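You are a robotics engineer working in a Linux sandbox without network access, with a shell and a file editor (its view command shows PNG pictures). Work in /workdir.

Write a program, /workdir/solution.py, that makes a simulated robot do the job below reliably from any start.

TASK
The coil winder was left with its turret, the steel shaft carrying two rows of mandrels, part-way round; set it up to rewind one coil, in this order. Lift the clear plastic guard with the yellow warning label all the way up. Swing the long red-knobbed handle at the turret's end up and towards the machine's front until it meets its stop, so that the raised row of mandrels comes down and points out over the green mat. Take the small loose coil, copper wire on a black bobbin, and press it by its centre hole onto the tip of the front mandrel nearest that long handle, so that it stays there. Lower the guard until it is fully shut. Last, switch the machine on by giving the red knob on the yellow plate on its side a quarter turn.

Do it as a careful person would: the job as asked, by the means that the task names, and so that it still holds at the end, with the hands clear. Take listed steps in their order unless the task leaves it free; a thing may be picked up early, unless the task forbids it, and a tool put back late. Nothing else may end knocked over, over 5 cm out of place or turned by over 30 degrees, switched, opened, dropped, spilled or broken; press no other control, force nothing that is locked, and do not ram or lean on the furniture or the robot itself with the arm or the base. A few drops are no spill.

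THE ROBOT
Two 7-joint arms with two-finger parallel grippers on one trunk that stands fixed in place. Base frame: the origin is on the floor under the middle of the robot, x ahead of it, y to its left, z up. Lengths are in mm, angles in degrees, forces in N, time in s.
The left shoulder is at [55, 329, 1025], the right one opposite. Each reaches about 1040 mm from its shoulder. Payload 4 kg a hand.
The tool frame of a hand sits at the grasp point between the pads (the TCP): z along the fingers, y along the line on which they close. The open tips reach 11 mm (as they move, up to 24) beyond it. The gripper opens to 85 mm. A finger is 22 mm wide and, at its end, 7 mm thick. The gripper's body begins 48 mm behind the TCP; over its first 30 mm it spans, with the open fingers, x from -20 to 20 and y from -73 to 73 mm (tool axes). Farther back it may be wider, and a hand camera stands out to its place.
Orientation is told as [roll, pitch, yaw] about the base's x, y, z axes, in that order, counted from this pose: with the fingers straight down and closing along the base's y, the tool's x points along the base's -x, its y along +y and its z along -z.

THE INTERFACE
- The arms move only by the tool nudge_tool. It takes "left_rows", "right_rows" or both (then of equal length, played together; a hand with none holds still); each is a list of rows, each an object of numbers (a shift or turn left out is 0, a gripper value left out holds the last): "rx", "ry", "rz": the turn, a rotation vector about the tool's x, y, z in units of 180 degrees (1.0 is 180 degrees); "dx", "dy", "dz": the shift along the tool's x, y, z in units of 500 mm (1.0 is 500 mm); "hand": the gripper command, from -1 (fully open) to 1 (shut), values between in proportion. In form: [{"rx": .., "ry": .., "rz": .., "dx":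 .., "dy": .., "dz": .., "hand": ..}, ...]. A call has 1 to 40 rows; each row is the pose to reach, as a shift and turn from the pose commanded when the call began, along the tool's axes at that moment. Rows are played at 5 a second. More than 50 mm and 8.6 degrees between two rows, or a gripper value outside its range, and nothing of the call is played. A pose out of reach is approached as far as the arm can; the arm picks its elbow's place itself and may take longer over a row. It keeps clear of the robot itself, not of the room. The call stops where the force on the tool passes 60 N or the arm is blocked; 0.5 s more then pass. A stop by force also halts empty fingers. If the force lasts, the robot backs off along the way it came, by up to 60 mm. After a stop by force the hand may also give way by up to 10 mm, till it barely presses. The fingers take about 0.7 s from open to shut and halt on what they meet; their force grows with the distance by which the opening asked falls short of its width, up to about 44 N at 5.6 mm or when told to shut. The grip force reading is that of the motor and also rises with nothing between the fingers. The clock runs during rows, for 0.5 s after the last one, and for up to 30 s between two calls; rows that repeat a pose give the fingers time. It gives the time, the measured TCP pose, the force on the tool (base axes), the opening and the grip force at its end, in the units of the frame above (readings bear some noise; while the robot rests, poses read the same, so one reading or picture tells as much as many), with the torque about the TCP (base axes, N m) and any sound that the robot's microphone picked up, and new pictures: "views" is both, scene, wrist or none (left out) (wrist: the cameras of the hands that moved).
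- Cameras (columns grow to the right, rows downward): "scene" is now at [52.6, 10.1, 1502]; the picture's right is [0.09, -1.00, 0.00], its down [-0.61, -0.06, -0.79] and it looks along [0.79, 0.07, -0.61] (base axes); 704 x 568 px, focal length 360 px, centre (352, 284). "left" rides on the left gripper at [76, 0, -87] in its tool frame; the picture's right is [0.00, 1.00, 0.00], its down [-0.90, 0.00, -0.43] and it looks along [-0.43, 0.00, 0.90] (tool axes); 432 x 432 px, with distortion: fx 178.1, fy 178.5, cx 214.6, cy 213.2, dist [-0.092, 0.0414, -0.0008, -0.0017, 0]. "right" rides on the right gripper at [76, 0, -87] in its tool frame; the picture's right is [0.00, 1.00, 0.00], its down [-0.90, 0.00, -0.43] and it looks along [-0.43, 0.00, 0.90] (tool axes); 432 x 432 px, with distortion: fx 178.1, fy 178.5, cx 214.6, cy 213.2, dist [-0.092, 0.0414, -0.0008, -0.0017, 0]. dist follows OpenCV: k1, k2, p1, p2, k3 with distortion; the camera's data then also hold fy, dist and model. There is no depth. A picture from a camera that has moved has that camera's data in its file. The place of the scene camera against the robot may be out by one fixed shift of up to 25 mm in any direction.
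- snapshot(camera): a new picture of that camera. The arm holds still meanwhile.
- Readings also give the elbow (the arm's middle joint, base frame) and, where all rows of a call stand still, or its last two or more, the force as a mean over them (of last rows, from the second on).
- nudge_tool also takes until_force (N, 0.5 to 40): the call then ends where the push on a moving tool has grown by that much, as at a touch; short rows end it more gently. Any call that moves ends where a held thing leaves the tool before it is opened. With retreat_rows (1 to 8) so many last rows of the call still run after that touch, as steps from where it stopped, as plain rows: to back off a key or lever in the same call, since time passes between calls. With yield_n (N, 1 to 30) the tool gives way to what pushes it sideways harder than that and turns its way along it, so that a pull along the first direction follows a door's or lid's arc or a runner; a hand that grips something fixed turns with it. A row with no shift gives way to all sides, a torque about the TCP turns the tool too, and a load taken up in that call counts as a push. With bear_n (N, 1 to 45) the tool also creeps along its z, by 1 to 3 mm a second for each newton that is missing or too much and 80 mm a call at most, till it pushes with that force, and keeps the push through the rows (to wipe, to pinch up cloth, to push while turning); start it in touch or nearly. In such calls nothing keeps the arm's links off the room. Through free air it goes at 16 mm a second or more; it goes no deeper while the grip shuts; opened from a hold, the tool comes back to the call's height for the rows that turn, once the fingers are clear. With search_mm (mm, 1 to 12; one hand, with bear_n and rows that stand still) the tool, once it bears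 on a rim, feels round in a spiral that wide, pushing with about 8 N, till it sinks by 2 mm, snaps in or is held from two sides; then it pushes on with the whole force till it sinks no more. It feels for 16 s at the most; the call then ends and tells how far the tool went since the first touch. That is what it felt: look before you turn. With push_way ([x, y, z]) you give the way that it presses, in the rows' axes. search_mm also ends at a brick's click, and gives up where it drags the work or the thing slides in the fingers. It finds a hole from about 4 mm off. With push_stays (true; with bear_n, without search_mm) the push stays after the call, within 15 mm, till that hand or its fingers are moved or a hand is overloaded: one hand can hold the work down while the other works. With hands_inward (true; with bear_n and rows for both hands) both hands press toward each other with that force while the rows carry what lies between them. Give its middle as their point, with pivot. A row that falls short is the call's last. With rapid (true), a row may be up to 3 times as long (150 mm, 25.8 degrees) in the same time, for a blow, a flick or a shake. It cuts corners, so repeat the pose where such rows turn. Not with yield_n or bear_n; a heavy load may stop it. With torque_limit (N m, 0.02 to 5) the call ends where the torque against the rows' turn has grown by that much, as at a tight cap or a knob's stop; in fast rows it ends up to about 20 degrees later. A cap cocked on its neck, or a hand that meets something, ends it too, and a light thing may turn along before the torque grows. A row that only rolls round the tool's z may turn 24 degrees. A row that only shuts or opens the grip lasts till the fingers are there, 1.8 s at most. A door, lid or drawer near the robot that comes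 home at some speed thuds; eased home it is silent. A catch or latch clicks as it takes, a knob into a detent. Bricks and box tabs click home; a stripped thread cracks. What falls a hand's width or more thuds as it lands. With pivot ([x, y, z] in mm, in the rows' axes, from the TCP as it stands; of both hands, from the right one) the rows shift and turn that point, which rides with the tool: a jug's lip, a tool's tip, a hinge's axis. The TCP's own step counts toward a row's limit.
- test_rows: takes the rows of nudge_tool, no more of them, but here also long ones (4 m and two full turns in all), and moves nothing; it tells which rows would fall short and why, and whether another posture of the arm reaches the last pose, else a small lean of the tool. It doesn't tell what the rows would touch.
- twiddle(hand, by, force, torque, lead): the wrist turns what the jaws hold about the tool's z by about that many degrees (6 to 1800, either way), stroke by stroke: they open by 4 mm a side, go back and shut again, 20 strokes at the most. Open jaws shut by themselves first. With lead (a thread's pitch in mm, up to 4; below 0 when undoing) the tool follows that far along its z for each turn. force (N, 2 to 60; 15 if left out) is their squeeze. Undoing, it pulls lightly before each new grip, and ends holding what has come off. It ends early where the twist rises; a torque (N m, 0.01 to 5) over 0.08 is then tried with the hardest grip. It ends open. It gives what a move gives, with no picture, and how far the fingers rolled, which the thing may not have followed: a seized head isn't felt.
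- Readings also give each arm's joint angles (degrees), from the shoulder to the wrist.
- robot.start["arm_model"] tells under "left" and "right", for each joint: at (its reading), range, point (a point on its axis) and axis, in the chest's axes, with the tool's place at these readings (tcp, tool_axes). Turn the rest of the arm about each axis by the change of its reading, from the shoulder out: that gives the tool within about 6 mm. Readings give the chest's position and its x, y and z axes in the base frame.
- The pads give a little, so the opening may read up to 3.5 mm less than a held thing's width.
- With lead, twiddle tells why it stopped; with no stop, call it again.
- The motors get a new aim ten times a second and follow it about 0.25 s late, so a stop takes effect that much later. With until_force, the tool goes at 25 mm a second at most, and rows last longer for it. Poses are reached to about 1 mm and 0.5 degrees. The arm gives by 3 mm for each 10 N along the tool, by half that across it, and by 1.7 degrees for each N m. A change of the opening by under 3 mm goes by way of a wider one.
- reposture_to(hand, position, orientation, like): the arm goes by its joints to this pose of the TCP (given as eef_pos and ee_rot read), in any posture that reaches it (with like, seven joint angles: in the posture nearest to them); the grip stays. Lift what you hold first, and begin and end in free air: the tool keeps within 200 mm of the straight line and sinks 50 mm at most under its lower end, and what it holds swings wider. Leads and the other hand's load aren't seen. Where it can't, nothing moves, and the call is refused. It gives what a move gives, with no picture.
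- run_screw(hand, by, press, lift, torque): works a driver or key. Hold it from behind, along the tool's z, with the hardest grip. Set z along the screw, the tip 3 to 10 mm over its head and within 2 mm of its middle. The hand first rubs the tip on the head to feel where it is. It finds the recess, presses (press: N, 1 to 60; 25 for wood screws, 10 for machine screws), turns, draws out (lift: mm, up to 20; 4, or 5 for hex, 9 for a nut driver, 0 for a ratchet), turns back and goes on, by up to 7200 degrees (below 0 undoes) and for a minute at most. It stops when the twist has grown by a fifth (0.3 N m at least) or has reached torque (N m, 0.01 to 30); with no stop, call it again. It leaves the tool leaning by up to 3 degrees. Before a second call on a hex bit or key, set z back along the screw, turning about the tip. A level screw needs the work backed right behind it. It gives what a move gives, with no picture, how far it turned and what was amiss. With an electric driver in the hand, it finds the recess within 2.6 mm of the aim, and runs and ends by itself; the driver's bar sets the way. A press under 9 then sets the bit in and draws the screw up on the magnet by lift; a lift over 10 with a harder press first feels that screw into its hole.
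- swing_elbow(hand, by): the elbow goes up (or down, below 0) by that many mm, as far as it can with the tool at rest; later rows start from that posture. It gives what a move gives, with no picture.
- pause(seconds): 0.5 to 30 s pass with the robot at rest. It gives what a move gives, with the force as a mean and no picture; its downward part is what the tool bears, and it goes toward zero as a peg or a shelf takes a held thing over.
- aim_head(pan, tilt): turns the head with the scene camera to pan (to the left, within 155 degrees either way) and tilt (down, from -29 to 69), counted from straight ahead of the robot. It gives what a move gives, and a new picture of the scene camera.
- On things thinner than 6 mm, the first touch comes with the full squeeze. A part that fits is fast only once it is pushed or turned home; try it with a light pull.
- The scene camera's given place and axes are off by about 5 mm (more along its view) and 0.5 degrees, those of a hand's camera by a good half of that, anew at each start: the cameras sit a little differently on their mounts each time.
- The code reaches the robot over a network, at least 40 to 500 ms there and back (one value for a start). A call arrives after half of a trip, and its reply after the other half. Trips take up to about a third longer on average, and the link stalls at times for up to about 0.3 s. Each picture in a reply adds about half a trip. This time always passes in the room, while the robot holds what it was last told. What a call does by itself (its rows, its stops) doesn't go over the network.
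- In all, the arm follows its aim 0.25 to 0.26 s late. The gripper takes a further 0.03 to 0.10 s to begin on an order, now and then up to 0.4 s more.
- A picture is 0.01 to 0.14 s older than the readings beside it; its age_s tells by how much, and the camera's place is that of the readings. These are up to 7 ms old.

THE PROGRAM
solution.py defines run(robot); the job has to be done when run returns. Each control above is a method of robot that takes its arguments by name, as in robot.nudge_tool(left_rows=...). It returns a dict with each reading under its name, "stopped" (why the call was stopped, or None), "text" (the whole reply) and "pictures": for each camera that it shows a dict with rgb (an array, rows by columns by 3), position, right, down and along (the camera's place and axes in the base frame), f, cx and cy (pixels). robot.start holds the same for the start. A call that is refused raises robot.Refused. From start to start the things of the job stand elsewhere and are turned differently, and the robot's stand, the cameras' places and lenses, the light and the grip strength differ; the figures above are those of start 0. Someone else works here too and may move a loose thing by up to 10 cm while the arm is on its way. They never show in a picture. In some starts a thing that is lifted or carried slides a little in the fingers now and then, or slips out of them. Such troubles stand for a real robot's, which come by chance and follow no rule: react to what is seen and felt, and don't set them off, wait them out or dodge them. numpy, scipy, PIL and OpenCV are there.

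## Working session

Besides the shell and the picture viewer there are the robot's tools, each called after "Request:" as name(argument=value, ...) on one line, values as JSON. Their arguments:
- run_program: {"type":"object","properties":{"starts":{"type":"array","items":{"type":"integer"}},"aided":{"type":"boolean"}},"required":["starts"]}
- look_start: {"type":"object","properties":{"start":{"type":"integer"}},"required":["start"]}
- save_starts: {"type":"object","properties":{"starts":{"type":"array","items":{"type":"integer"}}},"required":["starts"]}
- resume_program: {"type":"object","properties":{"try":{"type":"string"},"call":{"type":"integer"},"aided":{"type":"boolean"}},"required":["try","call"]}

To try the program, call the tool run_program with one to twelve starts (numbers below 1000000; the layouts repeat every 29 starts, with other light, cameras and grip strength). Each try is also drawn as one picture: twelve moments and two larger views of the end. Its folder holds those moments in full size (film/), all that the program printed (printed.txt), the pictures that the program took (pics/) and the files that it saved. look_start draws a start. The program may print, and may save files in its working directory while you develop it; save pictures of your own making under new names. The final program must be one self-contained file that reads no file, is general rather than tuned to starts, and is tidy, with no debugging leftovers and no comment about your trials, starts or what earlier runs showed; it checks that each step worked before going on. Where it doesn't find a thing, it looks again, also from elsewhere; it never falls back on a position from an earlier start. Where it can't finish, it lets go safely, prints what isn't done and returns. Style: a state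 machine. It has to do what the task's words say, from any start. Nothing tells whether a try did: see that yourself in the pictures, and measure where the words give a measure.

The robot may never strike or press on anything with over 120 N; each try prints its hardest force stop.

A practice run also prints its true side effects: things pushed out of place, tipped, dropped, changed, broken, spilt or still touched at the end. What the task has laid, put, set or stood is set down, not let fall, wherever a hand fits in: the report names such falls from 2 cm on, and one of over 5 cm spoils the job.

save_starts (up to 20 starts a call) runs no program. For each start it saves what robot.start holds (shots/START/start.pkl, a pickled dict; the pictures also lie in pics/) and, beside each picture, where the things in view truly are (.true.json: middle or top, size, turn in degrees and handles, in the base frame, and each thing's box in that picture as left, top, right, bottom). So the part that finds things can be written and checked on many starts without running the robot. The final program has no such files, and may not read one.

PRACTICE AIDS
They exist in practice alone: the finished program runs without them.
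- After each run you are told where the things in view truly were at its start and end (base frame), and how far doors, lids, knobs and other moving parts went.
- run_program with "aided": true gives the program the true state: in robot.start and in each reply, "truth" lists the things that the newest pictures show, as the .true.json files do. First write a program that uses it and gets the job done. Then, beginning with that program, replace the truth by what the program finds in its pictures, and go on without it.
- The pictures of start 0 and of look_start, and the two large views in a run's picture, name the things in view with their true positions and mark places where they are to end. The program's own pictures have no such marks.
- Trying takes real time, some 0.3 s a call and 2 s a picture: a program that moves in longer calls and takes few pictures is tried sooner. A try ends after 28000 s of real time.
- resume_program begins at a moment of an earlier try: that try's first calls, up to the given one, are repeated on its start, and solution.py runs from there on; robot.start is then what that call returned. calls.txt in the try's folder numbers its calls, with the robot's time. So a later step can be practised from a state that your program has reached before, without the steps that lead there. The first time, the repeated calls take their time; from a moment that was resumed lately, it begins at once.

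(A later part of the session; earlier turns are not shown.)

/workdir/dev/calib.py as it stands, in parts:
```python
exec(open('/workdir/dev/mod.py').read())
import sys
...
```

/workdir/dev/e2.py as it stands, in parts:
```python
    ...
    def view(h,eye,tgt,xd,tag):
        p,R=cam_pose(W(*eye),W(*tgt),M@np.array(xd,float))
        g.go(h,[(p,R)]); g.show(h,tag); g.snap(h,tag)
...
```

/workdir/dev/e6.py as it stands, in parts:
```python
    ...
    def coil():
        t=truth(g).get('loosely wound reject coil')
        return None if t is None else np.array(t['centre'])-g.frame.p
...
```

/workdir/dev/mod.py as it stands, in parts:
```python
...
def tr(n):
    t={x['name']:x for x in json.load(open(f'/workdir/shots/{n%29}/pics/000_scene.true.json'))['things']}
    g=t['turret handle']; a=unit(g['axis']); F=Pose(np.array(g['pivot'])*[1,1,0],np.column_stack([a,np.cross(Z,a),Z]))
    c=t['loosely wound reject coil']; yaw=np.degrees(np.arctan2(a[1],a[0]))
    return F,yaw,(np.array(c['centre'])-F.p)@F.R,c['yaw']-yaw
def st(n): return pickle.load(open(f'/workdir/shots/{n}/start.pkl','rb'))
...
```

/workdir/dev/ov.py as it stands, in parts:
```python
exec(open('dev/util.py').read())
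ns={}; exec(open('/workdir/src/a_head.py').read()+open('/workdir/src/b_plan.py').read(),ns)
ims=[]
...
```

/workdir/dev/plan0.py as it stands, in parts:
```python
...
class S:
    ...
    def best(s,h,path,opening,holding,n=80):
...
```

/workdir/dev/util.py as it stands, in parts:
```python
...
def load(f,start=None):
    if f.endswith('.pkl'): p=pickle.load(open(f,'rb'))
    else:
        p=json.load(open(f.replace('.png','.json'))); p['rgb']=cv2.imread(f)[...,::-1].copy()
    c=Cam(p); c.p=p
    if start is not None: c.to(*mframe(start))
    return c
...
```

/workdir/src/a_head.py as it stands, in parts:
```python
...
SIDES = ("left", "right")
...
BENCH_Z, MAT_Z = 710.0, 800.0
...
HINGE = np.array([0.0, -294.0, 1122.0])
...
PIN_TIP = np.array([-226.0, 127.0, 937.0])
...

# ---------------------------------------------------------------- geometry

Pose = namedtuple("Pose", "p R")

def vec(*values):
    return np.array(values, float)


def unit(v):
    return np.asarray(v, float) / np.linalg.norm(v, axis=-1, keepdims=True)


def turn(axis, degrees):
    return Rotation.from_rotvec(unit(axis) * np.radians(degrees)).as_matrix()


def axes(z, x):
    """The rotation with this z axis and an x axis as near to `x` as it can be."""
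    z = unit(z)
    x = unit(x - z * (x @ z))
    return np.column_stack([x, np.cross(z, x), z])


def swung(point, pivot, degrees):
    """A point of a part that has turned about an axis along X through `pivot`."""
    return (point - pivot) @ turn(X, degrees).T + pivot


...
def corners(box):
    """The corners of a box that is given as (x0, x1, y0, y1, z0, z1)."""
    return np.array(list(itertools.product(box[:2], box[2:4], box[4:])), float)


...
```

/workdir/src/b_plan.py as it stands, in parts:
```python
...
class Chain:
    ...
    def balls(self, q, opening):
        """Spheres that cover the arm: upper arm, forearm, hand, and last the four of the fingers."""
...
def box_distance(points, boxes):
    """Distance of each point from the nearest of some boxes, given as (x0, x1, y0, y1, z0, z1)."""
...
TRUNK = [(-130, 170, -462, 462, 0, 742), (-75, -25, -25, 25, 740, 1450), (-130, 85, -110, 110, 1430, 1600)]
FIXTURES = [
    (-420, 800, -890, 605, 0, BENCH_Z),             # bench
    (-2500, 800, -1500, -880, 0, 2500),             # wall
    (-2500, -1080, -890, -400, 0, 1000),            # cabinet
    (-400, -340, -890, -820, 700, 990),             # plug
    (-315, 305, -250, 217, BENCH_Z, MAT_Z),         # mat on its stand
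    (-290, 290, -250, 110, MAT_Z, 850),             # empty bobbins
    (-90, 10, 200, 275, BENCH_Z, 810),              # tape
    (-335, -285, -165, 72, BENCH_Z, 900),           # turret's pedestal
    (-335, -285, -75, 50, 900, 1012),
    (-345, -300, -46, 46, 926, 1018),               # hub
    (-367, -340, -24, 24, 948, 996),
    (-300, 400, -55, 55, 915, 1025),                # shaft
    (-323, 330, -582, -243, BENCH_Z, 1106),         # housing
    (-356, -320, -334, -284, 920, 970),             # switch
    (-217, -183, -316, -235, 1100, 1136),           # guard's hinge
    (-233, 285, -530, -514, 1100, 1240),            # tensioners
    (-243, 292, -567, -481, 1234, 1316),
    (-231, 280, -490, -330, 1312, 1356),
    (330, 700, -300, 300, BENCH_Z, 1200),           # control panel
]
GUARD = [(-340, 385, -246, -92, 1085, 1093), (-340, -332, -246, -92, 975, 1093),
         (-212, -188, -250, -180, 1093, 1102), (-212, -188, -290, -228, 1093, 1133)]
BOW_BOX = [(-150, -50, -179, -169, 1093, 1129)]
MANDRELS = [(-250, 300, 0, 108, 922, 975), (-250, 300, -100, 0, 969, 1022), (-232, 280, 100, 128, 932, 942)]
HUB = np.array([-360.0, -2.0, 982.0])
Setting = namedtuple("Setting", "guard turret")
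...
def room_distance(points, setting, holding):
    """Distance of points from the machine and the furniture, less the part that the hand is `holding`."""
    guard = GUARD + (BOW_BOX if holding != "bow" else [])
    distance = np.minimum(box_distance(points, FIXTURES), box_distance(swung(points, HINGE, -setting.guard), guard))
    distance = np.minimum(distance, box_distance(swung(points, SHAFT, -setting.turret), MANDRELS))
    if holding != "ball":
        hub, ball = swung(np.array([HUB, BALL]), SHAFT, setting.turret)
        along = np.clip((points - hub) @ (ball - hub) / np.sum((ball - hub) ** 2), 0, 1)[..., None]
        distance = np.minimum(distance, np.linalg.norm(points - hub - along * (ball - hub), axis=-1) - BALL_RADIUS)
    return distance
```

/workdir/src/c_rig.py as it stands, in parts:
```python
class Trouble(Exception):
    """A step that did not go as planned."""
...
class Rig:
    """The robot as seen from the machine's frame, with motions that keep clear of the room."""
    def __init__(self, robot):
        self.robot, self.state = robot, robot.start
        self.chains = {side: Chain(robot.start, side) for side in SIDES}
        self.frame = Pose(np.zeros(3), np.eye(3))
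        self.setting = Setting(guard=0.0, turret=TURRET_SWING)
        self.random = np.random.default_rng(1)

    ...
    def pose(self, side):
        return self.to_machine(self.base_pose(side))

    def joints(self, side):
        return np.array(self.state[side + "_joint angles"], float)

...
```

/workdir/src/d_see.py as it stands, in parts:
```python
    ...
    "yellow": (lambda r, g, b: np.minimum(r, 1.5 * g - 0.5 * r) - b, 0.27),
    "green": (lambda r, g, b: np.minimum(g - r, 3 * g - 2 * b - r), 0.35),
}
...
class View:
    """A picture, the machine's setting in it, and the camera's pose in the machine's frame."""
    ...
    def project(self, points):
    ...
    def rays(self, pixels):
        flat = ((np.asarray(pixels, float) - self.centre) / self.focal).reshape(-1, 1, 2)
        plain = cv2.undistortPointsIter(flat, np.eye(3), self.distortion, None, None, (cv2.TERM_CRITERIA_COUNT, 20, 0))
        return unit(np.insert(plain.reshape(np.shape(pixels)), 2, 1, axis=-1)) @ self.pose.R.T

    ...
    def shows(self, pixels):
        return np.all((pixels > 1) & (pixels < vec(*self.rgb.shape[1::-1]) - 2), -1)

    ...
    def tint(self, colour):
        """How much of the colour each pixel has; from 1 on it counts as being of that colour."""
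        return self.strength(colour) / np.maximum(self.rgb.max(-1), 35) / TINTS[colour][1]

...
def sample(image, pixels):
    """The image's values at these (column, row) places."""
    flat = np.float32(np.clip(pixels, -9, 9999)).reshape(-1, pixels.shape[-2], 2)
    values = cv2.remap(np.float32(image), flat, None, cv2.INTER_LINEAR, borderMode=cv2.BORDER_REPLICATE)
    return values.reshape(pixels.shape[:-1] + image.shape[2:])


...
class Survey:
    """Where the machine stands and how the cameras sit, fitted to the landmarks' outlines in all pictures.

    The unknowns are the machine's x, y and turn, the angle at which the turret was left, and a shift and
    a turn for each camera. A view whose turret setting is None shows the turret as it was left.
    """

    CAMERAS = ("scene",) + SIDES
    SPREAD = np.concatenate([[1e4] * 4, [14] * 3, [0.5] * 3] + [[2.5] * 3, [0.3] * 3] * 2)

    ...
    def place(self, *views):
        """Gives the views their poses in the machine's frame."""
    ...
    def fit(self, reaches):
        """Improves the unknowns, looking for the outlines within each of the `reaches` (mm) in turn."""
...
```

View /workdir/v/m.png

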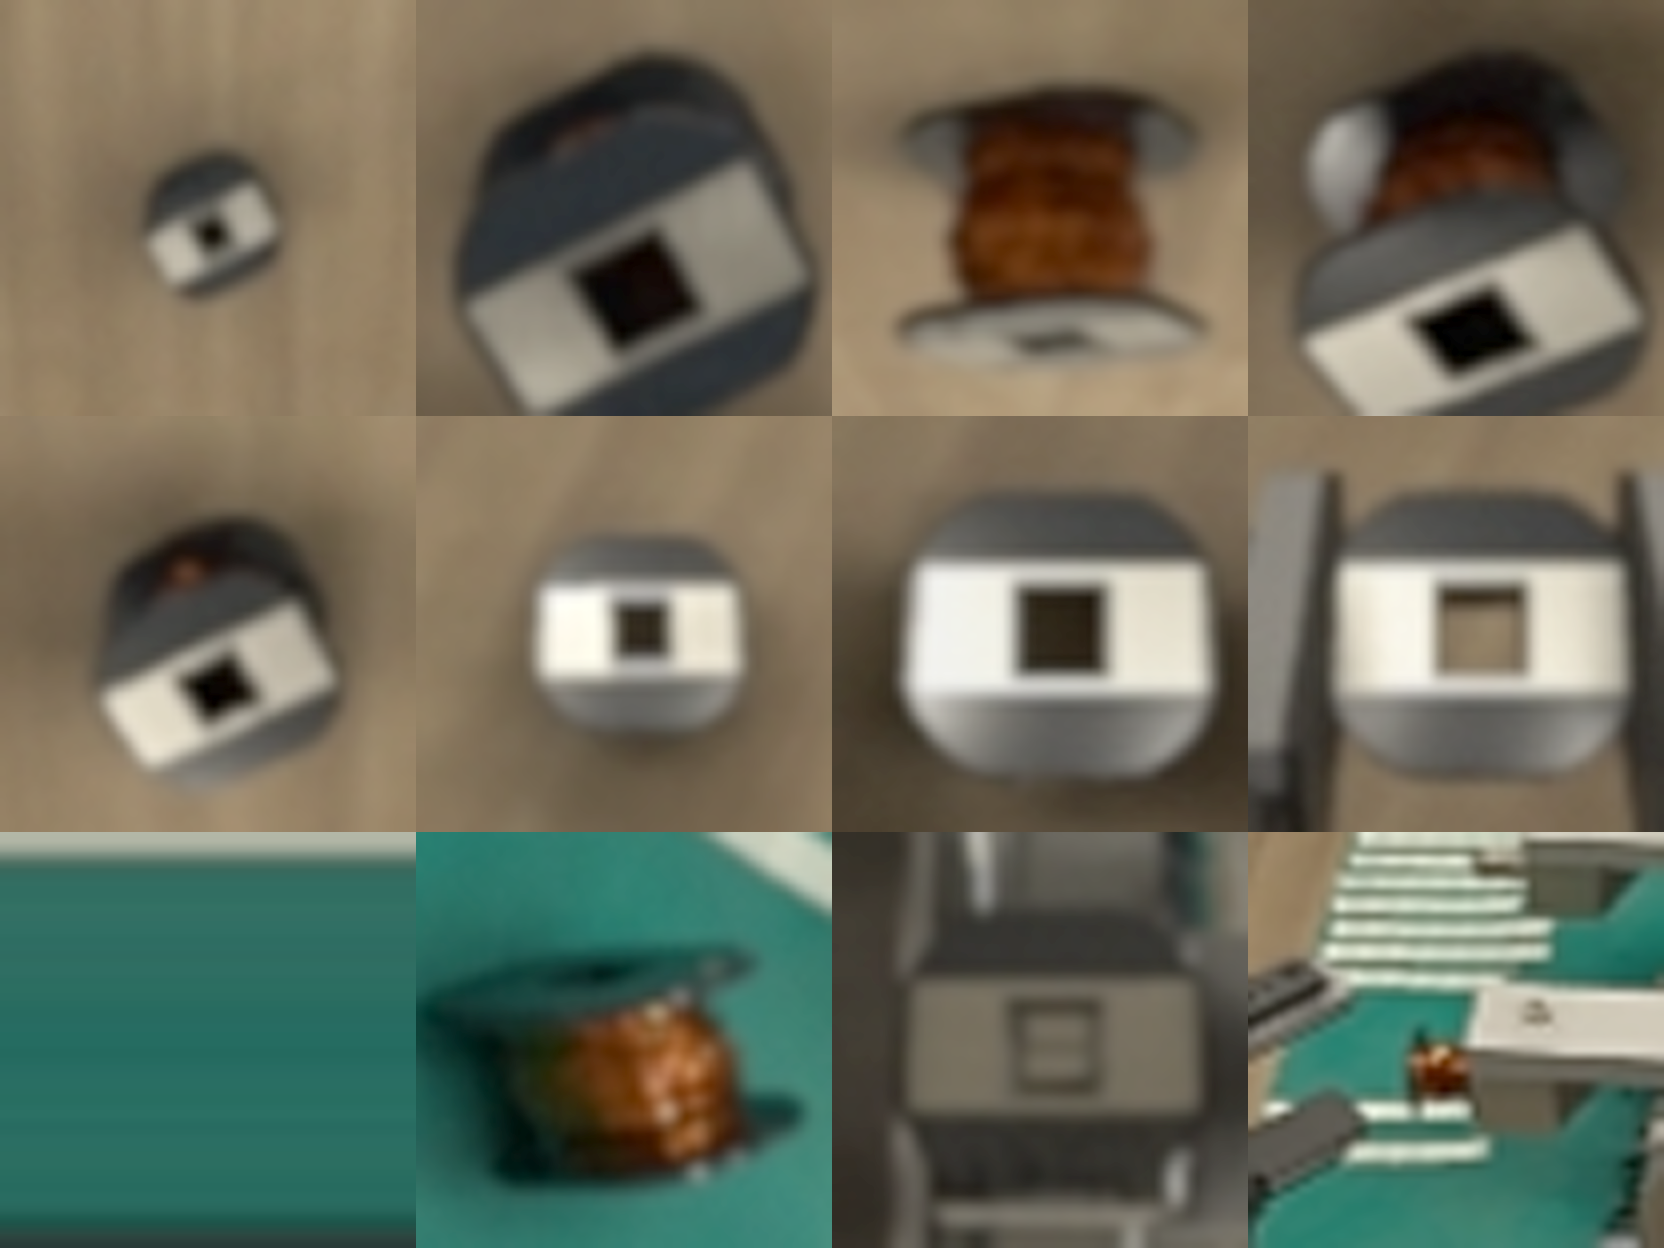

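```bash
cd /workdir; python3 - <<'E'
s=open('src/b_plan.py').read()
a=s.index('FIXTURES = ['); b=s.index('GUARD = [')
s=s[:a]+'''FIXTURES = [
    BENCH,
    (-2500, 800, -1500, -880, 0, 2500),             # wall
    (-2500, -1080, -890, -400, 0, 1000),            # cabinet
    (-400, -340, -890, -820, 700, 990),             # plug
    (-303, 305, -250, 216, 786, MAT_Z),             # shelf with the mat
    (-255, 260, -250, 120, BENCH_Z, 786),
    (-275, 290, -250, 85, MAT_Z, 828),              # empty bobbins
    (-200, 290, -250, 60, MAT_Z, 850),
    (-90, 10, 200, 275, BENCH_Z, 810),              # tape
    (-320, -280, -165, 68, BENCH_Z, 830),           # turret's pedestal
    (-320, -280, -165, 60, 830, 900),
    (-325, -285, -75, 50, 900, 1012),
    (-345, -300, -46, 46, 926, 1018),               # hub
    (-367, -340, -24, 24, 948, 996),
    (-300, 400, -55, 55, 915, 1025),                # shaft
    (-323, 330, -582, -243, BENCH_Z, 1106),         # housing
    (-217, -183, -316, -235, 1100, 1136),           # guard's hinge
    (-233, 285, -530, -514, 1100, 1240),            # tensioners
    (-243, 292, -567, -481, 1234, 1316),
    (-231, 280, -490, -330, 1312, 1356),
    (330, 700, -300, 300, BENCH_Z, 1200),           # control panel
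]
SWITCH_BOX = [(-356, -320, -334, -284, 920, 970)]
'''+s[b:]
s=s.replace('''    distance = np.minimum(box_distance(points, FIXTURES), box_distance(swung(points, HINGE, -setting.guard), guard))
''','''    fixtures = FIXTURES + (SWITCH_BOX if holding != "switch" else [])
    distance = np.minimum(box_distance(points, fixtures), box_distance(swung(points, HINGE, -setting.guard), guard))
''')
open('src/b_plan.py','w').write(s)
s=open('src/a_head.py').read()
s=s.replace("MAT = (-301.5","BENCH = (-420.0, 800.0, -890.0, 605.0, 0.0, BENCH_Z)\nMAT = (-301.5")
s=s.replace('''

# ---------------------------------------------------------------- geometry''','''COIL = np.array([26.0, 24.0, 19.0])


# ---------------------------------------------------------------- geometry''').replace("1090.0)\nCOIL","1090.0)\nCOIL")
open('src/a_head.py','w').write(s)
s=open('src/d_see.py').read()
s=s.replace('''    "green":''','''    "copper": (lambda r, g, b: r - g, 0.4),
    "green":''')
open('src/d_see.py','w').write(s)
E
sed -n 18,45p src/a_head.py
cat > src/e_coil.py <<'E'


# ---------------------------------------------------------------- seeing the coil
# The coil's own z runs through its hole towards the end with the metal band, its x along that band.

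def coil_spots(view, spheres):
    """Where something of the coil's size stands out from the bench or the mat, the likeliest place first.

    `spheres` are the middles and radii of what the robot itself hides.
    """
    step, spots = 2.0, []
    radius = np.hypot(*np.mgrid[-16:17, -16:17]) * step
    disc, ring = (np.float32(mask / mask.sum()) for mask in (radius < 12, (radius > 22) & (radius < 32)))
    for x0, x1, y0, y1, level in ((BENCH[0] + 12, 300, -240, BENCH[3] - 15, BENCH_Z), (MAT[0] + 5, 280, 70, MAT[3], MAT_Z)):
        xs, ys = np.mgrid[x0 - 40:x1 + 40:step, y0 - 40:y1 + 40:step]
        points = np.stack([xs, ys, np.full_like(xs, level + 11)], -1)
        pixels = view.project(points)
        rgb = sample(view.rgb, pixels) + 8
        ground = np.float32(cv2.medianBlur(np.uint8(np.minimum(rgb, 255)), 33))
        light, usual = rgb.sum(-1, keepdims=True), ground.sum(-1, keepdims=True)
        hue = np.linalg.norm(rgb / light - ground / usual, axis=-1) * (light < 1.1 * usual)[..., 0]
        odd = np.clip(np.maximum((0.8 - light / usual)[..., 0] / 0.3, (hue - 0.02) / 0.05), 0, 1)
        copper = cv2.filter2D(sample(np.clip(2 * view.tint("copper") - 1.5, 0, 1), pixels), -1, disc - ring)
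        score = cv2.filter2D(np.float32(odd), -1, disc - ring) + np.clip(2 * copper, 0, 0.4)
        green = ground[..., 1] > 1.25 * ground[..., 0]
        score *= view.shows(pixels) & (green == (level == MAT_Z)) & (xs > x0) & (xs < x1) & (ys > y0) & (ys < y1)
        for peak in zip(*np.nonzero((score > 0.25) & (score == ndimage.maximum_filter(score, 15)))):
            sight = np.linspace(points[peak] + 8 * Z, view.pose.p, 200)
            sight = sight[np.linalg.norm(sight - view.pose.p, axis=-1) > 40]
            hidden = np.any(np.linalg.norm(sight[:, None] - spheres[0], axis=-1) < spheres[1])
            if not hidden and box_distance(sight, FIXTURES).min() > 0:
                spots.append((score[peak], points[peak] - 11 * Z))
    return [spot for _, spot in sorted(spots, key=lambda pair: -pair[0])]


def slab(half_x, half_y, radius, *levels):
    """The corners of a rounded rectangle at each of the levels."""
    angles = np.radians(np.add.outer([0, 90, 180, 270], np.linspace(0, 90, 4))).ravel()
    signs = np.repeat([(1, 1), (-1, 1), (-1, -1), (1, -1)], 4, axis=0)
    rim = signs * [half_x - radius, half_y - radius] + radius * np.column_stack([np.cos(angles), np.sin(angles)])
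    return np.vstack([np.insert(rim, 2, level, axis=1) for level in levels])


FLANGE, WINDING = slab(13, 12, 8, 8.2, 9.5), slab(9, 8.5, 6, -8.2, 8.2)
BAND, HOLE = corners((-13, 13, -5.8, 5.8, 9.5, 9.5)), corners((-4, 4, -4, 4, 9.5, 9.5))


class Patch:
    """The pixels of a view round the coil, to be compared with a drawing of it.

    With a `hand` (its pose and opening), only what is seen between the fingers counts.
    """

    def __init__(self, view, middle, hand=None):
        self.view = view
        centre = view.project(middle)
        self.scale = view.focal[0] / np.linalg.norm(middle - view.pose.p)
        span = int(23 * self.scale) + 1
        offsets = np.mgrid[-span:span + 1, -span:span + 1].reshape(2, -1).T
        pixels = np.round(centre) + offsets[np.hypot(*offsets.T) <= span]
        pixels = pixels[view.shows(pixels)]
        if hand and len(pixels):
            tool, opening = hand
            places = view.pose.p + view.rays(pixels) * np.linalg.norm(middle - view.pose.p)
            pixels = pixels[np.abs((places - tool.p) @ tool.R[:, 1]) < opening / 2 - 1.5]
        if len(pixels) < 60:
            raise Trouble("the coil is out of sight")
        self.pixels = np.float32(pixels)
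        rgb = view.rgb[pixels[:, 1].astype(int), pixels[:, 0].astype(int)]
        ground = unit(np.median(rgb[np.hypot(*(pixels - centre).T) > 0.75 * span], axis=0) + 1)
        self.colours = rgb - 0.6 * np.outer(rgb @ ground, ground)
        self.colours /= np.linalg.norm(self.colours - self.colours.mean(0)) + 1e-9

    def outside(self, solid):
        """How far each pixel lies outside the outline of a convex solid."""
        rim = cv2.convexHull(np.float32(self.view.project(solid)))[:, 0]
        sides = np.roll(rim, -1, axis=0) - rim
        outward = np.float32(unit(sides[:, ::-1] * [1, -1] + 1e-9))
        return (outward @ self.pixels.T - np.sum(outward * rim, 1)[:, None]).max(0)

    def misfit(self, coil):
        """What is left of the pixels when each part of the drawn coil takes the colour that suits best."""
        height = (self.view.pose.p - coil.p) @ coil.R[:, 2]
        near = vec(1, 1, np.sign(height))
        parts = [HOLE * near] * int(abs(height) > 12) + [BAND] * int(height > 12) + [FLANGE * near, WINDING, -FLANGE * near]
        gaps = np.array([self.outside(coil.p + part @ coil.R.T) for part in parts])
        cover = 0.5 - 0.5 * np.tanh(gaps / 0.9)
        bare = np.cumprod(1 - cover, 0)
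        shadow = np.exp(-np.maximum(gaps.min(0), 0) / (5 * self.scale))
        slope = (self.pixels - self.pixels.mean(0)).T / (20 * self.scale)
        shares = np.vstack([cover[:1], cover[1:] * bare[:-1], bare[-1], bare[-1] * shadow, bare[-1] * slope]).T
        colours = np.linalg.solve(shares.T @ shares + 1e-2 * np.eye(shares.shape[1]), shares.T @ self.colours)
        return (self.colours - shares @ colours).ravel()


def fit_coil(patch, guess, shifts, turns, rounds=12):
    """The coil's pose that fits best, near `guess`, and the share of the picture that it leaves unexplained.

    The coil is free to move along the `shifts` and about the `turns`, each as far as it is long.
    """
    def moved(values):
        twist = Rotation.from_rotvec(values[len(shifts):] @ np.array(turns), degrees=True).as_matrix()
        return Pose(guess.p + values[:len(shifts)] @ np.array(shifts), twist @ guess.R)

    def residuals(values):
        return np.concatenate([patch.misfit(moved(values - 1)), 0.05 * (values - 1)])

    result = least_squares(residuals, np.ones(len(shifts) + len(turns)), diff_step=0.01, x_scale=0.25, max_nfev=rounds)
    return moved(result.x - 1), 2 * result.cost


def resting_coil(view, spot):
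    """The pose of a coil that stands or lies near `spot` on a level surface, and the misfit."""
    patch, guesses = Patch(view, spot + 11 * Z), []
    for R, period in ((np.eye(3), 180), (turn(X, 180), 180), (turn(X, 90), 360), (turn(Y, 90), 360)):
        middle = spot + Z * (np.abs(R[2]) @ COIL) / 2
        guesses += [Pose(middle, turn(Z, bearing) @ R) for bearing in range(0, period, 30)]
    freedom = ([12 * X, 12 * Y], [40 * Z])
    fits = sorted((fit_coil(patch, guess, *freedom, rounds=4) for guess in guesses), key=lambda fit: fit[1])
    return min((fit_coil(patch, guess, *freedom) for guess, _ in fits[:5]), key=lambda fit: fit[1])
E
cat > dev/t_spot.py <<'E'
exec(open('/workdir/dev/mod.py').read())
src=open('src/e_coil.py').read().replace("return [spot for _, spot in sorted(spots, key=lambda pair: -pair[0])]","return sorted(spots, key=lambda pair: -pair[0])"); exec(src)
class Fake: pass
for n in range(40):
    s=st(n); F,yaw,c,cy=tr(n); r=Fake(); r.start=s; g=Rig(r)
    S=Survey(); S.views=[View(k,s['pictures'][k],Setting(0,80)) for k in S.CAMERAS]; S.values[:4]=[*F.p[:2],yaw,80]; S.fit((35,20,10,4))
    B=[g.chains[h].balls(g.joints(h),85) for h in SIDES]; sp=((np.vstack([b[0] for b in B])-F.p)@F.R,np.concatenate([b[1] for b in B]))
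    out=''
    for v in S.views[:2]:
        t=time.time(); L=coil_spots(v,sp)
        out+=' | '+' '.join(f"{a:.2f}"+(f"*{np.linalg.norm((p-c)[:2]):.0f}" if np.linalg.norm((p-c)[:2])<20 else f"{p.astype(int).tolist()}") for a,p in L[:3])
    print(n,out,round(time.time()-t,1))
E
sed -i 's/turret=TURRET_SWING/turret=0.0/' src/c_rig.py; python3 dev/t_spot.py
```

```text
SIDES = ("left", "right")

# The hand
FINGERS_DOWN = np.diag([-1.0, 1.0, -1.0])
FULL_OPENING = 85.0
LENS = np.array([76.0, 0.0, -87.0])
LENS_TILT = 25.6

# The machine's dimensions
BENCH_Z, MAT_Z = 710.0, 800.0
SHAFT = np.array([0.0, 0.0, 972.0])
BALL = np.array([-441.5, -11.5, 1060.8])
BALL_RADIUS = 17.0
HINGE = np.array([0.0, -294.0, 1122.0])
BOW = np.array([-100.0, -174.0, 1124.0])
GUARD_SWING = 100.0
SWITCH = np.array([-338.0, -309.0, 945.0])
PIN_TIP = np.array([-226.0, 127.0, 937.0])
BENCH = (-420.0, 800.0, -890.0, 605.0, 0.0, BENCH_Z)
MAT = (-301.5, 300.0, 60.0, 214.8, MAT_Z, MAT_Z)
PLATE = (-327.3, -323.0, -332.7, -285.7, 923.0, 970.0)
BLADE = (-354.0, -333.0, -324.0, -294.0, 941.0, 949.0)
LABEL = (-20.0, 61.0, -237.3, -217.0, 1090.0, 1090.0)
COIL = np.array([26.0, 24.0, 19.0])


# ---------------------------------------------------------------- geometry

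0  | 1.35*7 0.81[-88, 202, 800] 0.78[-154, 202, 800] | 0.89[161, 152, 800] 0.87*7 0.74[-156, 206, 800] 0.1
1  | 1.07*12 0.82[-88, 202, 800] 0.80[-154, 202, 800] | 0.88[93, 130, 800] 0.77[266, 498, 710] 0.76[-158, 206, 800] 0.1
2  | 1.01*13 0.73[265, 160, 800] 0.64[-58, 200, 800] | 0.80[270, 402, 710] 0.61[-158, 204, 800] 0.60[-66, 204, 800] 0.1
3  | 1.35*6 0.74[269, 172, 800] 0.70[-152, 202, 800] | 0.93[19, 132, 800] 0.86*7 0.77[158, 438, 710] 0.1
4  | 0.98*8 0.86[-154, 200, 800] 0.83[49, 108, 800] | 0.85[197, 120, 800] 0.83*8 0.66[-62, 204, 800] 0.1
5  | 0.83*2 0.83[-154, 200, 800] 0.82[-88, 200, 800] | 0.82[244, 360, 710] 0.77*1 0.76[-92, 204, 800] 0.1
6  | 0.87[-154, 200, 800] 0.82[-90, 200, 800] 0.82*11 | 0.81*6 0.75[242, 418, 710] 0.69[-156, 206, 800] 0.1
7  | 0.87*8 0.83[-90, 200, 800] 0.73[-64, 200, 800] | 0.79[-156, 204, 800] 0.76[188, 414, 710] 0.75*8 0.1
8  | 0.94*9 0.81[-88, 202, 800] 0.74[-60, 200, 800] | 0.93*6 0.91[43, 152, 800] 0.90[-254, 518, 710] 0.1
9  | 0.88*10 0.73[-90, 202, 800] 0.71[-154, 204, 800] | 0.96[79, 134, 800] 0.74[-160, 204, 800] 0.73[248, 464, 710] 0.1
10  | 1.31*11 0.82[-90, 200, 800] 0.76[-154, 200, 800] | 1.35*13 0.78[-128, 206, 710] 0.65[-72, 206, 800] 0.1
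11  | 1.34*9 0.80[-88, 198, 800] 0.78[-154, 196, 800] | 0.82[-262, 62, 710] 0.80[-158, 204, 800] 0.78[198, 404, 710] 0.1
12  | 1.12*11 0.86[-154, 200, 800] 0.81[-88, 200, 800] | 0.84*7 0.71[264, 466, 710] 0.71[-154, 206, 800] 0.1
13  | 1.19*12 0.67[43, 116, 800] 0.66[269, 158, 800] | 1.30*13 0.73[-56, 190, 710] 0.69[-364, 484, 710] 0.1
14  | 0.93*2 0.79[-152, 202, 800] 0.74[-88, 202, 800] | 0.93*4 0.70[-264, 60, 710] 0.61[-158, 214, 800] 0.1
15  | 1.17*13 0.71[-90, 202, 800] 0.71[44, 556, 710] | 0.77[-92, 202, 800] 0.76[-156, 202, 800] 0.76[160, 360, 710] 0.1
16  | 0.88[-156, 198, 800] 0.86*11 0.80[-90, 198, 800] | 0.79[-92, 202, 800] 0.77[-156, 204, 800] 0.77[-64, 202, 800] 0.1
17  | 1.29*7 0.68[-90, 200, 800] 0.68[-64, 200, 800] | 0.88*8 0.81[198, 376, 710] 0.77[-92, 204, 800] 0.1
18  | 1.04*10 0.81[-88, 202, 800] 0.76[269, 180, 800] | 0.78*9 0.78[-92, 204, 800] 0.78[226, 370, 710] 0.1
19  | 1.27*7 0.86[-156, 204, 800] 0.81[-90, 200, 800] | 0.94*4 0.68[-294, 208, 800] 0.66[-134, 220, 710] 0.1
20  | 1.25*10 0.77[-90, 200, 800] 0.71[-64, 200, 800] | 1.06*10 0.79[-260, 66, 710] 0.78[-94, 204, 800] 0.1
21  | 0.82*8 0.81[-88, 198, 800] 0.80[-158, 200, 800] | 0.91*8 0.74[-92, 204, 800] 0.73[-60, 202, 800] 0.1
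22  | 1.23*7 0.83[-88, 202, 800] 0.77[43, 112, 800] | 0.93[81, 134, 800] 0.77[-158, 206, 800] 0.76[238, 458, 710] 0.1
23  | 1.32*8 0.84[-156, 202, 800] 0.82[-88, 202, 800] | 0.92*6 0.70[-158, 204, 800] 0.63[-66, 200, 800] 0.1
24  | 1.15*9 0.86[-154, 198, 800] 0.81[-88, 200, 800] | 0.82[240, 386, 710] 0.74[-90, 202, 800] 0.71[-60, 204, 800] 0.1
25  | 0.97*11 0.69[-88, 202, 800] 0.65[-64, 202, 800] | 0.77[-90, 204, 800] 0.76[-58, 204, 800] 0.73[-154, 204, 800] 0.1
26  | 1.11*8 0.68[-154, 208, 800] 0.66[-58, 200, 800] | 0.84[286, 362, 710] 0.83*6 0.74[-66, 204, 800] 0.1
27  | 1.38*4 0.80[-88, 202, 800] 0.72[-66, 202, 800] | 0.96*2 0.93[7, 142, 800] 0.77[156, 448, 710] 0.1
28  | 1.35*5 0.74[265, 160, 800] 0.69[-156, 202, 800] | 0.94*7 0.82[198, 414, 710] 0.76[-158, 204, 800] 0.1
29  | 1.36*6 0.67[-88, 202, 800] 0.65[-66, 204, 800] | 0.98[159, 134, 800] 0.83*4 0.74[-156, 206, 800] 0.1
30  | 0.89*13 0.82[-90, 202, 800] 0.81[43, 108, 800] | 0.87[150, 496, 710] 0.79[3, 172, 800] 0.76*9 0.1
31  | 1.14*11 0.75[-88, 202, 800] 0.73[-152, 200, 800] | 0.87[296, 414, 710] 0.78[-266, 60, 710] 0.59[-92, 204, 800] 0.1
32  | 1.33*6 0.76[41, 114, 800] 0.65[-88, 204, 800] | 0.74*8 0.68[-134, 218, 710] 0.60[-180, 218, 710] 0.1
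33  | 1.01*9 0.82[45, 108, 800] 0.82[-154, 202, 800] | 0.95[157, 128, 800] 0.80[-262, 162, 710] 0.69*10 0.1
34  | 0.88[-154, 200, 800] 0.82*2 0.81[-88, 200, 800] | 0.82*5 0.81[-94, 204, 800] 0.79[174, 374, 710] 0.1
35  | 1.02*7 0.85[-152, 200, 800] 0.83[-88, 200, 800] | 0.81[200, 410, 710] 0.79*9 0.72[-262, 96, 710] 0.1
36  | 1.14*11 0.83[-88, 200, 800] 0.73[-64, 200, 800] | 0.82*5 0.75[250, 430, 710] 0.67[-120, 216, 710] 0.1
37  | 1.25*6 0.69[-66, 204, 800] 0.67[-88, 202, 800] | 0.91[-244, 538, 710] 0.82*10 0.76[-152, 206, 800] 0.1
38  | 0.87[-154, 202, 800] 0.81[-88, 200, 800] 0.80*6 | 0.97[83, 146, 800] 0.76[-160, 204, 800] 0.68[-80, 198, 800] 0.1
39  | 1.31*9 0.75[-88, 202, 800] 0.71[-64, 200, 800] | 1.12*11 0.78[-164, 206, 800] 0.71[-88, 202, 800] 0.1
```

```bash
cd /workdir; python3 - <<'E'
s=open('src/e_coil.py').read()
a=s.index("        rgb = sample(view.rgb, pixels) + 8"); b=s.index("        for peak in")
s=s[:a]+'''        rgb, seen = sample(view.rgb, pixels) + 8, view.shows(pixels)
        light, green = rgb.sum(-1), sample(view.tint("green"), pixels) > 1
        surface = seen & (green if level == MAT_Z else (rgb[..., 0] > 1.2 * rgb[..., 2]) & (light > 120))
        if surface.sum() < 200:
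            continue
        usual = np.median(rgb[surface], axis=0)
        nearby = np.minimum(3.0 * cv2.medianBlur(np.uint8(np.minimum(light / 3, 255)), 33), usual.sum())
        hue = np.linalg.norm(rgb / light[..., None] - usual / usual.sum(), axis=-1)
        copper = sample(np.clip(2 * view.tint("copper") - 1.5, 0, 1), pixels)
        strange = (hue - 0.02) / 0.05 * (light < 1.15 * usual.sum()) * ~(green & (level == MAT_Z))
        odd = np.float32(np.clip(np.maximum.reduce([(0.8 - light / nearby) / 0.3, strange, copper]), 0, 1))
        score = cv2.filter2D(odd, -1, disc - ring) + np.clip(2 * cv2.filter2D(copper, -1, disc - ring), 0, 0.4)
        score *= seen & (cv2.filter2D(np.float32(surface), -1, ring) > 0.4) & (xs > x0) & (xs < x1) & (ys > y0) & (ys < y1)
'''+s[b:]
open('src/e_coil.py','w').write(s)
E
python3 dev/t_spot.py | cut -c1-150
```

```text
0  | 1.35*7 0.52[-86, 576, 710] 0.50[235, 94, 800] | 0.92*6 0.36[245, 98, 800] 0.1
1  | 1.08*10 0.46[243, 96, 800] | 0.78*8 0.56[101, 130, 800] 0.55[266, 496, 710] 0.1
2  | 1.08*8 0.49[-84, 536, 710] | 0.67*7 0.60[272, 400, 710] 0.27[44, 556, 710] 0.1
3  | 1.35*6 | 0.86*7 0.60[160, 438, 710] 0.48[25, 130, 800] 0.1
4  | 0.98*8 0.55[243, 94, 800] 0.55[245, 94, 800] | 0.83*8 0.54[203, 122, 800] 0.1
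5  | 0.99*1 0.63[-102, 572, 710] 0.50[-76, 474, 710] | 1.00*2 0.60[244, 360, 710] 0.42[-166, 214, 800] 0.1
6  | 0.85*9 | 0.84*4 0.56[244, 418, 710] 0.56[99, 102, 800] 0.1
7  | 0.90*8 | 0.79*5 0.55[51, 98, 800] 0.55[190, 414, 710] 0.1
8  | 0.96*6 0.64[95, 94, 800] 0.63[159, 98, 800] | 0.96*4 0.63[-260, 518, 710] 0.56[184, 462, 710] 0.1
9  | 0.92*3 0.59[97, 96, 800] 0.52[-160, 586, 710] | 0.54[252, 464, 710] 0.48*13 0.48[89, 130, 800] 0.1
10  | 1.34*11 0.52[-166, 212, 800] | 1.29*13 0.45[-266, 64, 710] 0.35[44, 274, 710] 0.1
11  | 1.35*9 0.35[-184, 588, 710] | 0.70*6 0.56[-268, 62, 710] 0.55[198, 404, 710] 0.1
12  | 1.12*11 0.37[-132, 588, 710] | 0.85*7 0.55[111, 110, 800] 0.53[268, 466, 710] 0.1
13  | 1.20*12 0.30[-262, -186, 710] | 1.29*13 0.36[-356, 486, 710] 0.29[-390, 482, 710] 0.1
14  | 0.99*2 0.53[-92, 548, 710] 0.29[-102, 246, 710] | 0.98*1 0.48[-266, 60, 710] 0.31[288, 212, 710] 0.1
15  | 1.18*13 0.62[46, 558, 710] 0.60[-128, 542, 710] | 0.73*2 0.55[162, 360, 710] 0.51[-264, 66, 710] 0.1
16  | 0.90*9 | 0.62[-268, 66, 710] 0.54*4 0.51[188, 386, 710] 0.1
17  | 1.29*7 0.58[-170, 214, 800] 0.56[-118, 500, 710] | 0.87*6 0.59[200, 376, 710] 0.54[-262, 66, 710] 0.1
18  | 1.06*6 0.58[40, 550, 710] 0.52[-94, 584, 710] | 0.76*6 0.53[228, 370, 710] 0.39[-268, 64, 710] 0.1
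19  | 1.29*7 0.47[-60, 528, 710] 0.42[-166, 210, 800] | 0.95*4 0.36[8, 576, 710] 0.1
20  | 1.25*10 0.48[-36, 588, 710] 0.29[182, 258, 710] | 1.08*8 0.56[-268, 66, 710] 0.52[270, 404, 710] 0.1
21  | 0.79*11 0.50[40, 588, 710] | 0.90*8 0.56[115, 96, 800] 0.53[264, 444, 710] 0.1
22  | 1.23*7 0.30[-92, 588, 710] | 0.66*6 0.54[238, 458, 710] 0.53[91, 134, 800] 0.1
23  | 1.34*5 0.64[-166, 572, 710] 0.55[-10, 582, 710] | 0.97*4 0.42[260, 212, 710] 0.1
24  | 1.20*9 0.65[-108, 544, 710] 0.52[58, 554, 710] | 0.74*3 0.60[242, 386, 710] 0.50[-272, 214, 800] 0.1
25  | 1.00*6 0.50[-96, 484, 710] 0.48[16, 588, 710] | 0.70*3 0.42[-74, 214, 800] 0.42[-72, 214, 800] 0.1
26  | 1.13*8 0.55[-102, 578, 710] 0.50[-166, 214, 800] | 0.83*6 0.59[286, 362, 710] 0.44[-260, 214, 800] 0.1
27  | 1.38*4 0.62[109, 96, 800] 0.40[-130, 588, 710] | 0.96*2 0.57[160, 448, 710] 0.38[170, 380, 710] 0.1
28  | 1.36*5 0.49[-132, 540, 710] | 0.96*7 0.61[200, 414, 710] 0.56[51, 98, 800] 0.1
29  | 1.36*6 0.59[71, 90, 800] 0.53[-100, 570, 710] | 0.86*4 0.48[159, 134, 800] 0.1
30  | 0.91*9 0.44[113, 102, 800] | 0.79*9 0.64[152, 496, 710] 0.35[93, 98, 800] 0.1
31  | 1.22*5 0.50[-66, 528, 710] | 0.64[296, 414, 710] 0.63*7 0.45[112, 588, 710] 0.1
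32  | 1.33*6 0.47[38, 588, 710] 0.47[-72, 498, 710] | 0.75*6 0.41[130, 588, 710] 0.1
33  | 1.05*7 0.45[97, 104, 800] 0.32[239, 96, 800] | 0.75*10 0.57[157, 130, 800] 0.1
34  | 0.97*2 0.30[-102, 252, 710] 0.30[-126, 198, 800] | 1.00*2 0.59[176, 374, 710] 0.54[-168, 214, 800] 0.1
35  | 1.05*7 0.27[228, 250, 710] | 0.82*7 0.59[202, 408, 710] 0.55[67, 94, 800] 0.1
36  | 1.17*11 0.48[-44, 532, 710] | 0.83*5 0.61[252, 430, 710] 0.59[99, 100, 800] 0.1
37  | 1.27*6 0.68[175, 90, 800] 0.54[-72, 562, 710] | 0.83*10 0.63[-248, 538, 710] 0.1
38  | 0.91*6 0.61[103, 94, 800] 0.59[247, 92, 800] | 0.45[83, 140, 800] 0.45*13 0.41[268, 496, 710] 0.1
39  | 1.32*9 0.41[-150, 210, 800] 0.39[-166, 214, 800] | 1.12*11 0.50[-266, 62, 710] 0.34[266, 266, 710] 0.1
```

```bash
cd /workdir; cat > dev/t_fit.py <<'E'
exec(open('/workdir/dev/mod.py').read())
S=Survey(); S.values=np.array([900,34,0,80,-0.57,-5.9,10.25,0.12,-0.16,0.24,-1.76,-0.51,2.44,0.23,0.03,0.26,-1.18,3.02,-2.4,-0.29,0.01,-0.28])
def get(f):
    d=pickle.load(open('runs/'+f+'.pkl','rb')); v=View('left',d,Setting(100,0)); S.place(v)
    t=[x for x in d.get('truth') or [] if 'reject' in x['name']]
    return v,d,(np.array(t[0]['centre'])-[900,34,0] if t else vec(-276,404,719))
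for f in ('004_start0/p_coil200','004_start0/p_coil60','004_start0/p_coil25','004_start0/p_coil5','008_start0/p_cpre','008_start0/p_c15','008_start0/p_cat','008_start0/p_iback'):
    v,d,c=get(f); t=time.time(); L=coil_spots(v,(np.zeros((1,3)),np.zeros(1)))
    L=[p for p in L if np.linalg.norm(p-c)<100]; print(f,[p-c for p in L])
    P,m=resting_coil(v,L[0]); print('   ',P.p-c,'axis',P.R[:,2],'yaw',round(np.degrees(np.arctan2(P.R[1,0],P.R[0,0]))%180,1),round(m,3),round(time.time()-t,1))
for f in ('008_start0/p_cup','008_start0/p_ipre','008_start0/p_inear','009_start0/p_inear','010_start0/p_b'):
    v,d,c=get(f); tool=Pose(d['tool'][0]-[900,34,0],d['tool'][1]); t=time.time()
    w=tool.R@unit(vec(1,0,-1)); R=axes(w,tool.R[:,1]); print(f,'true',tool.R.T@(c-tool.p))
    for off in ((0,0,0),(3,0,3),(-4,0,2),(2,0,-5)):
        g=Pose(tool.p+tool.R@(vec(-4.8,0,17)+off),R)
        P,m=fit_coil(Patch(v,g.p+9*w,(tool,d['width'])),g,[20*R[:,1],10*R[:,2],4*R[:,0]],[15*R[:,0],15*R[:,2]],20)
        print('   ',tool.R.T@(P.p-tool.p),'across',(P.p-c)@R,'rot',Rotation.from_matrix(R.T@P.R).as_rotvec(degrees=True),round(m,3),round(time.time()-t,1))
E
python3 dev/t_fit.py
```

```text
004_start0/p_coil200 [array([-2.,  0., -9.])]
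    [ 1.8 -0.6  0.5] axis [0. 0. 1.] yaw 117.3 0.109 0.4
004_start0/p_coil60 [array([-4., -2., -9.]), array([ 52., -78.,  -9.]), array([52., 76., -9.])]
    [-4.3 -3.8  4. ] axis [-0.9 -0.3  0. ] yaw 19.2 0.506 0.6
004_start0/p_coil25 [array([ 0.,  0., -9.]), array([56., 60., -9.]), array([ 56., -60.,  -9.])]
    [ 2.2 -0.8  0.5] axis [0. 0. 1.] yaw 118.9 0.131 0.7
004_start0/p_coil5 [array([-8.,  2., -9.]), array([  4., -52.,  -9.]), array([ 6., 52., -9.]), array([ 96., -26.,  -9.])]
    [-5.9 -0.3  4. ] axis [-1.   0.1  0. ] yaw 174.9 0.593 0.7
008_start0/p_cpre [array([-16.,  42.,  -9.]), array([ 26., -38.,  -9.]), array([-6., -4., -9.]), array([-64., -52.,  -9.]), array([-78., -24.,  -9.])]
    [-20.6  39.8   0.5] axis [0. 0. 1.] yaw 13.5 0.33 0.5
008_start0/p_c15 [array([-22.,  28.,  -9.]), array([ 12., -34.,  -9.]), array([-76.,  52.,  -9.]), array([  6., -88.,  -9.]), array([-78.,   0.,  -9.]), array([ 2., -6., -9.])]
    [-21.6  26.4   0.5] axis [0. 0. 1.] yaw 20.3 0.469 0.6
008_start0/p_cat [array([ 12., -30.,  -9.]), array([-20.,  24.,  -9.]), array([-68.,  48.,  -9.]), array([  4., -86.,  -9.])]
    [ 14.2 -31.2   4. ] axis [ 0.7 -0.7  0. ] yaw 133.9 0.619 0.6
008_start0/p_iback [array([ -3.5,   1. , -13. ])]
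    [-2.3 -1.4 -3.5] axis [0. 0. 1.] yaw 107.9 0.214 0.5
008_start0/p_cup true [-4.8 -0.  16.9]
    [-9.7  0.5 23.1] across [ 0.5  0.9 -7.8] rot [-0.3 -0.  -0.5] 0.088 0.0
    [-3.4  0.5 22.7] across [ 0.5  5.1 -3. ] rot [28.8 -0.  -0.5] 0.102 0.1
    [-9.9  0.6 25.9] across [  0.6   2.8 -10. ] rot [ 9.7  0.  -0.5] 0.077 0.2
    [-11.3   0.5  27.6] across [  0.6   3.  -12.2] rot [ 9.1 -0.  -0.4] 0.1 0.2
008_start0/p_ipre true [-5.2 -0.4 17.2]
    [-9.3 -0.7 22.5] across [-0.3  0.8 -6.7] rot [-1.2  0.   1.4] 0.438 0.1
    [-0.9 -0.4 16.8] across [-0.1  2.8  3.3] rot [-19.5   0.    4.1] 0.507 0.1
    [-9.9 -0.8 23.1] across [-0.4  0.9 -7.6] rot [-1.5 -0.   1.2] 0.415 0.1
    [-6.2 -1.1 15.4] across [-0.7 -2.   0.5] rot [-14.4   0.    1.2] 0.448 0.2
008_start0/p_inear true [-4.3  0.7 17.6]
    [-11.   -1.   24.7] across [-1.6  0.3 -9.7] rot [-0.6 -0.   1.8] 0.428 0.1
    [-0.9 -0.7 16.7] across [-1.3  1.7  3.1] rot [-19.5  -0.    5.1] 0.478 0.1
    [-6.4 -1.  15.6] across [-1.7 -2.9 -0.1] rot [-14.1   0.    1. ] 0.408 0.2
    [-6.8 -1.2 16.3] across [-1.9 -2.7 -0.8] rot [-13.1   0.    0.9] 0.42 0.3
009_start0/p_inear true [-4.8 -0.  17.4]
    [-9.5 -0.4 23. ] across [-0.3  0.6 -7.3] rot [0.5 0.  1. ] 0.424 0.0
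    [-0.6 -0.4 16.3] across [-0.4  2.2  3.8] rot [-18.9   0.    3.6] 0.467 0.1
    [-7.3 -0.6 17.1] across [-0.5 -2.  -1.6] rot [-12.   -0.    0.8] 0.394 0.2
    [-6.8 -0.4 16.4] across [-0.4 -2.1 -0.8] rot [-12.4   0.    0.8] 0.422 0.2
010_start0/p_b true [-4.1  0.  17.2]
    [-8.7 -0.3 21.8] across [-0.3 -0.  -6.5] rot [-1.5  0.   1.1] 0.469 0.0
    [-1.2 -0.3 17.3] across [-0.3  2.1  2. ] rot [-20.   0.   4.] 0.515 0.1
    [-6.3 -0.6 15.2] across [-0.6 -3.  -0.1] rot [-16.    0.    1.2] 0.423 0.2
    [-5.3 -0.6 13.7] across [-0.6 -3.4  1.7] rot [-17.6   0.    1.1] 0.451 0.2
```

```bash
cd /workdir; cat > dev/t_dim.py <<'E'
exec(open('/workdir/dev/t_fit.py').read().split('for f in')[0])
np.set_printoptions(precision=2)
D=[]
for f in ('004_start0/p_coil200','004_start0/p_coil60','004_start0/p_coil25','004_start0/p_coil5','008_start0/p_cpre','008_start0/p_c15','008_start0/p_cat','008_start0/p_cup'):
    v,d,c=get(f); hand=(Pose(d['tool'][0]-[900,34,0],d['tool'][1]),d['width']) if '008' in f else None
    c=c+[0,0,.5]; D.append((Patch(v,c+4*Z,hand),Pose(c,turn(Z,118))))
def res(x):
    global FLANGE,WINDING,BAND,HOLE
    fx,fy,r,bx,by,h,wx,wy,top,th=x[:10]
    FLANGE,WINDING=slab(fx,fy,r,top-th,top),slab(wx,wy,6,th-top,top-th); BAND,HOLE=corners((-bx,bx,-by,by,top,top)),corners((-h,h,-h,h,top,top))
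    return np.concatenate([p.misfit(Pose(c.p+[*o[:2],0],turn(Z,o[2])@c.R)) for (p,c),o in zip(D,x[10:].reshape(-1,3)-10)])
x0=np.concatenate([[13,12,8,13,5.8,4,9,8.5,9.5,1.3],np.full(3*len(D),10.)])
r=least_squares(res,x0,diff_step=.005); print(r.x[:10]); print(r.x[10:].reshape(-1,3)-10)
ims=[]
for (p,c),o in zip(D,r.x[10:].reshape(-1,3)-10):
    m=p.misfit(Pose(c.p+[*o[:2],0],turn(Z,o[2])@c.R)).reshape(-1,3); print(round((m**2).sum(),3),end=' ')
    q=(p.pixels-p.pixels.min(0)).astype(int); a=np.zeros((2,80,80,3)); a[0,q[:,1],q[:,0]]=p.colours; a[1,q[:,1],q[:,0]]=p.colours-m
    ims.append(cv2.resize(np.clip(np.vstack(a)/a[0].max()*255,0,255).astype(np.uint8)[...,::-1],None,fx=3,fy=3,interpolation=0))
cv2.imwrite('v/m.png',np.hstack(ims))
E
python3 dev/t_dim.py
```

```text
[12.75 11.33  8.43 11.89  5.32  3.73  6.29 10.21  9.99  0.69]
[[ 1.64 -0.52 -0.88]
 [ 1.58 -0.68  0.46]
 [ 1.92 -0.78  0.69]
 [ 1.14 -0.67 -0.38]
 [ 0.12 -0.09 -0.05]
 [-0.11 -0.11  0.02]
 [-0.29 -0.06  0.19]
 [ 0.18 -0.41 -0.69]]
0.065 0.093 0.076 0.159 0.048 0.061 0.077 0.077 
```

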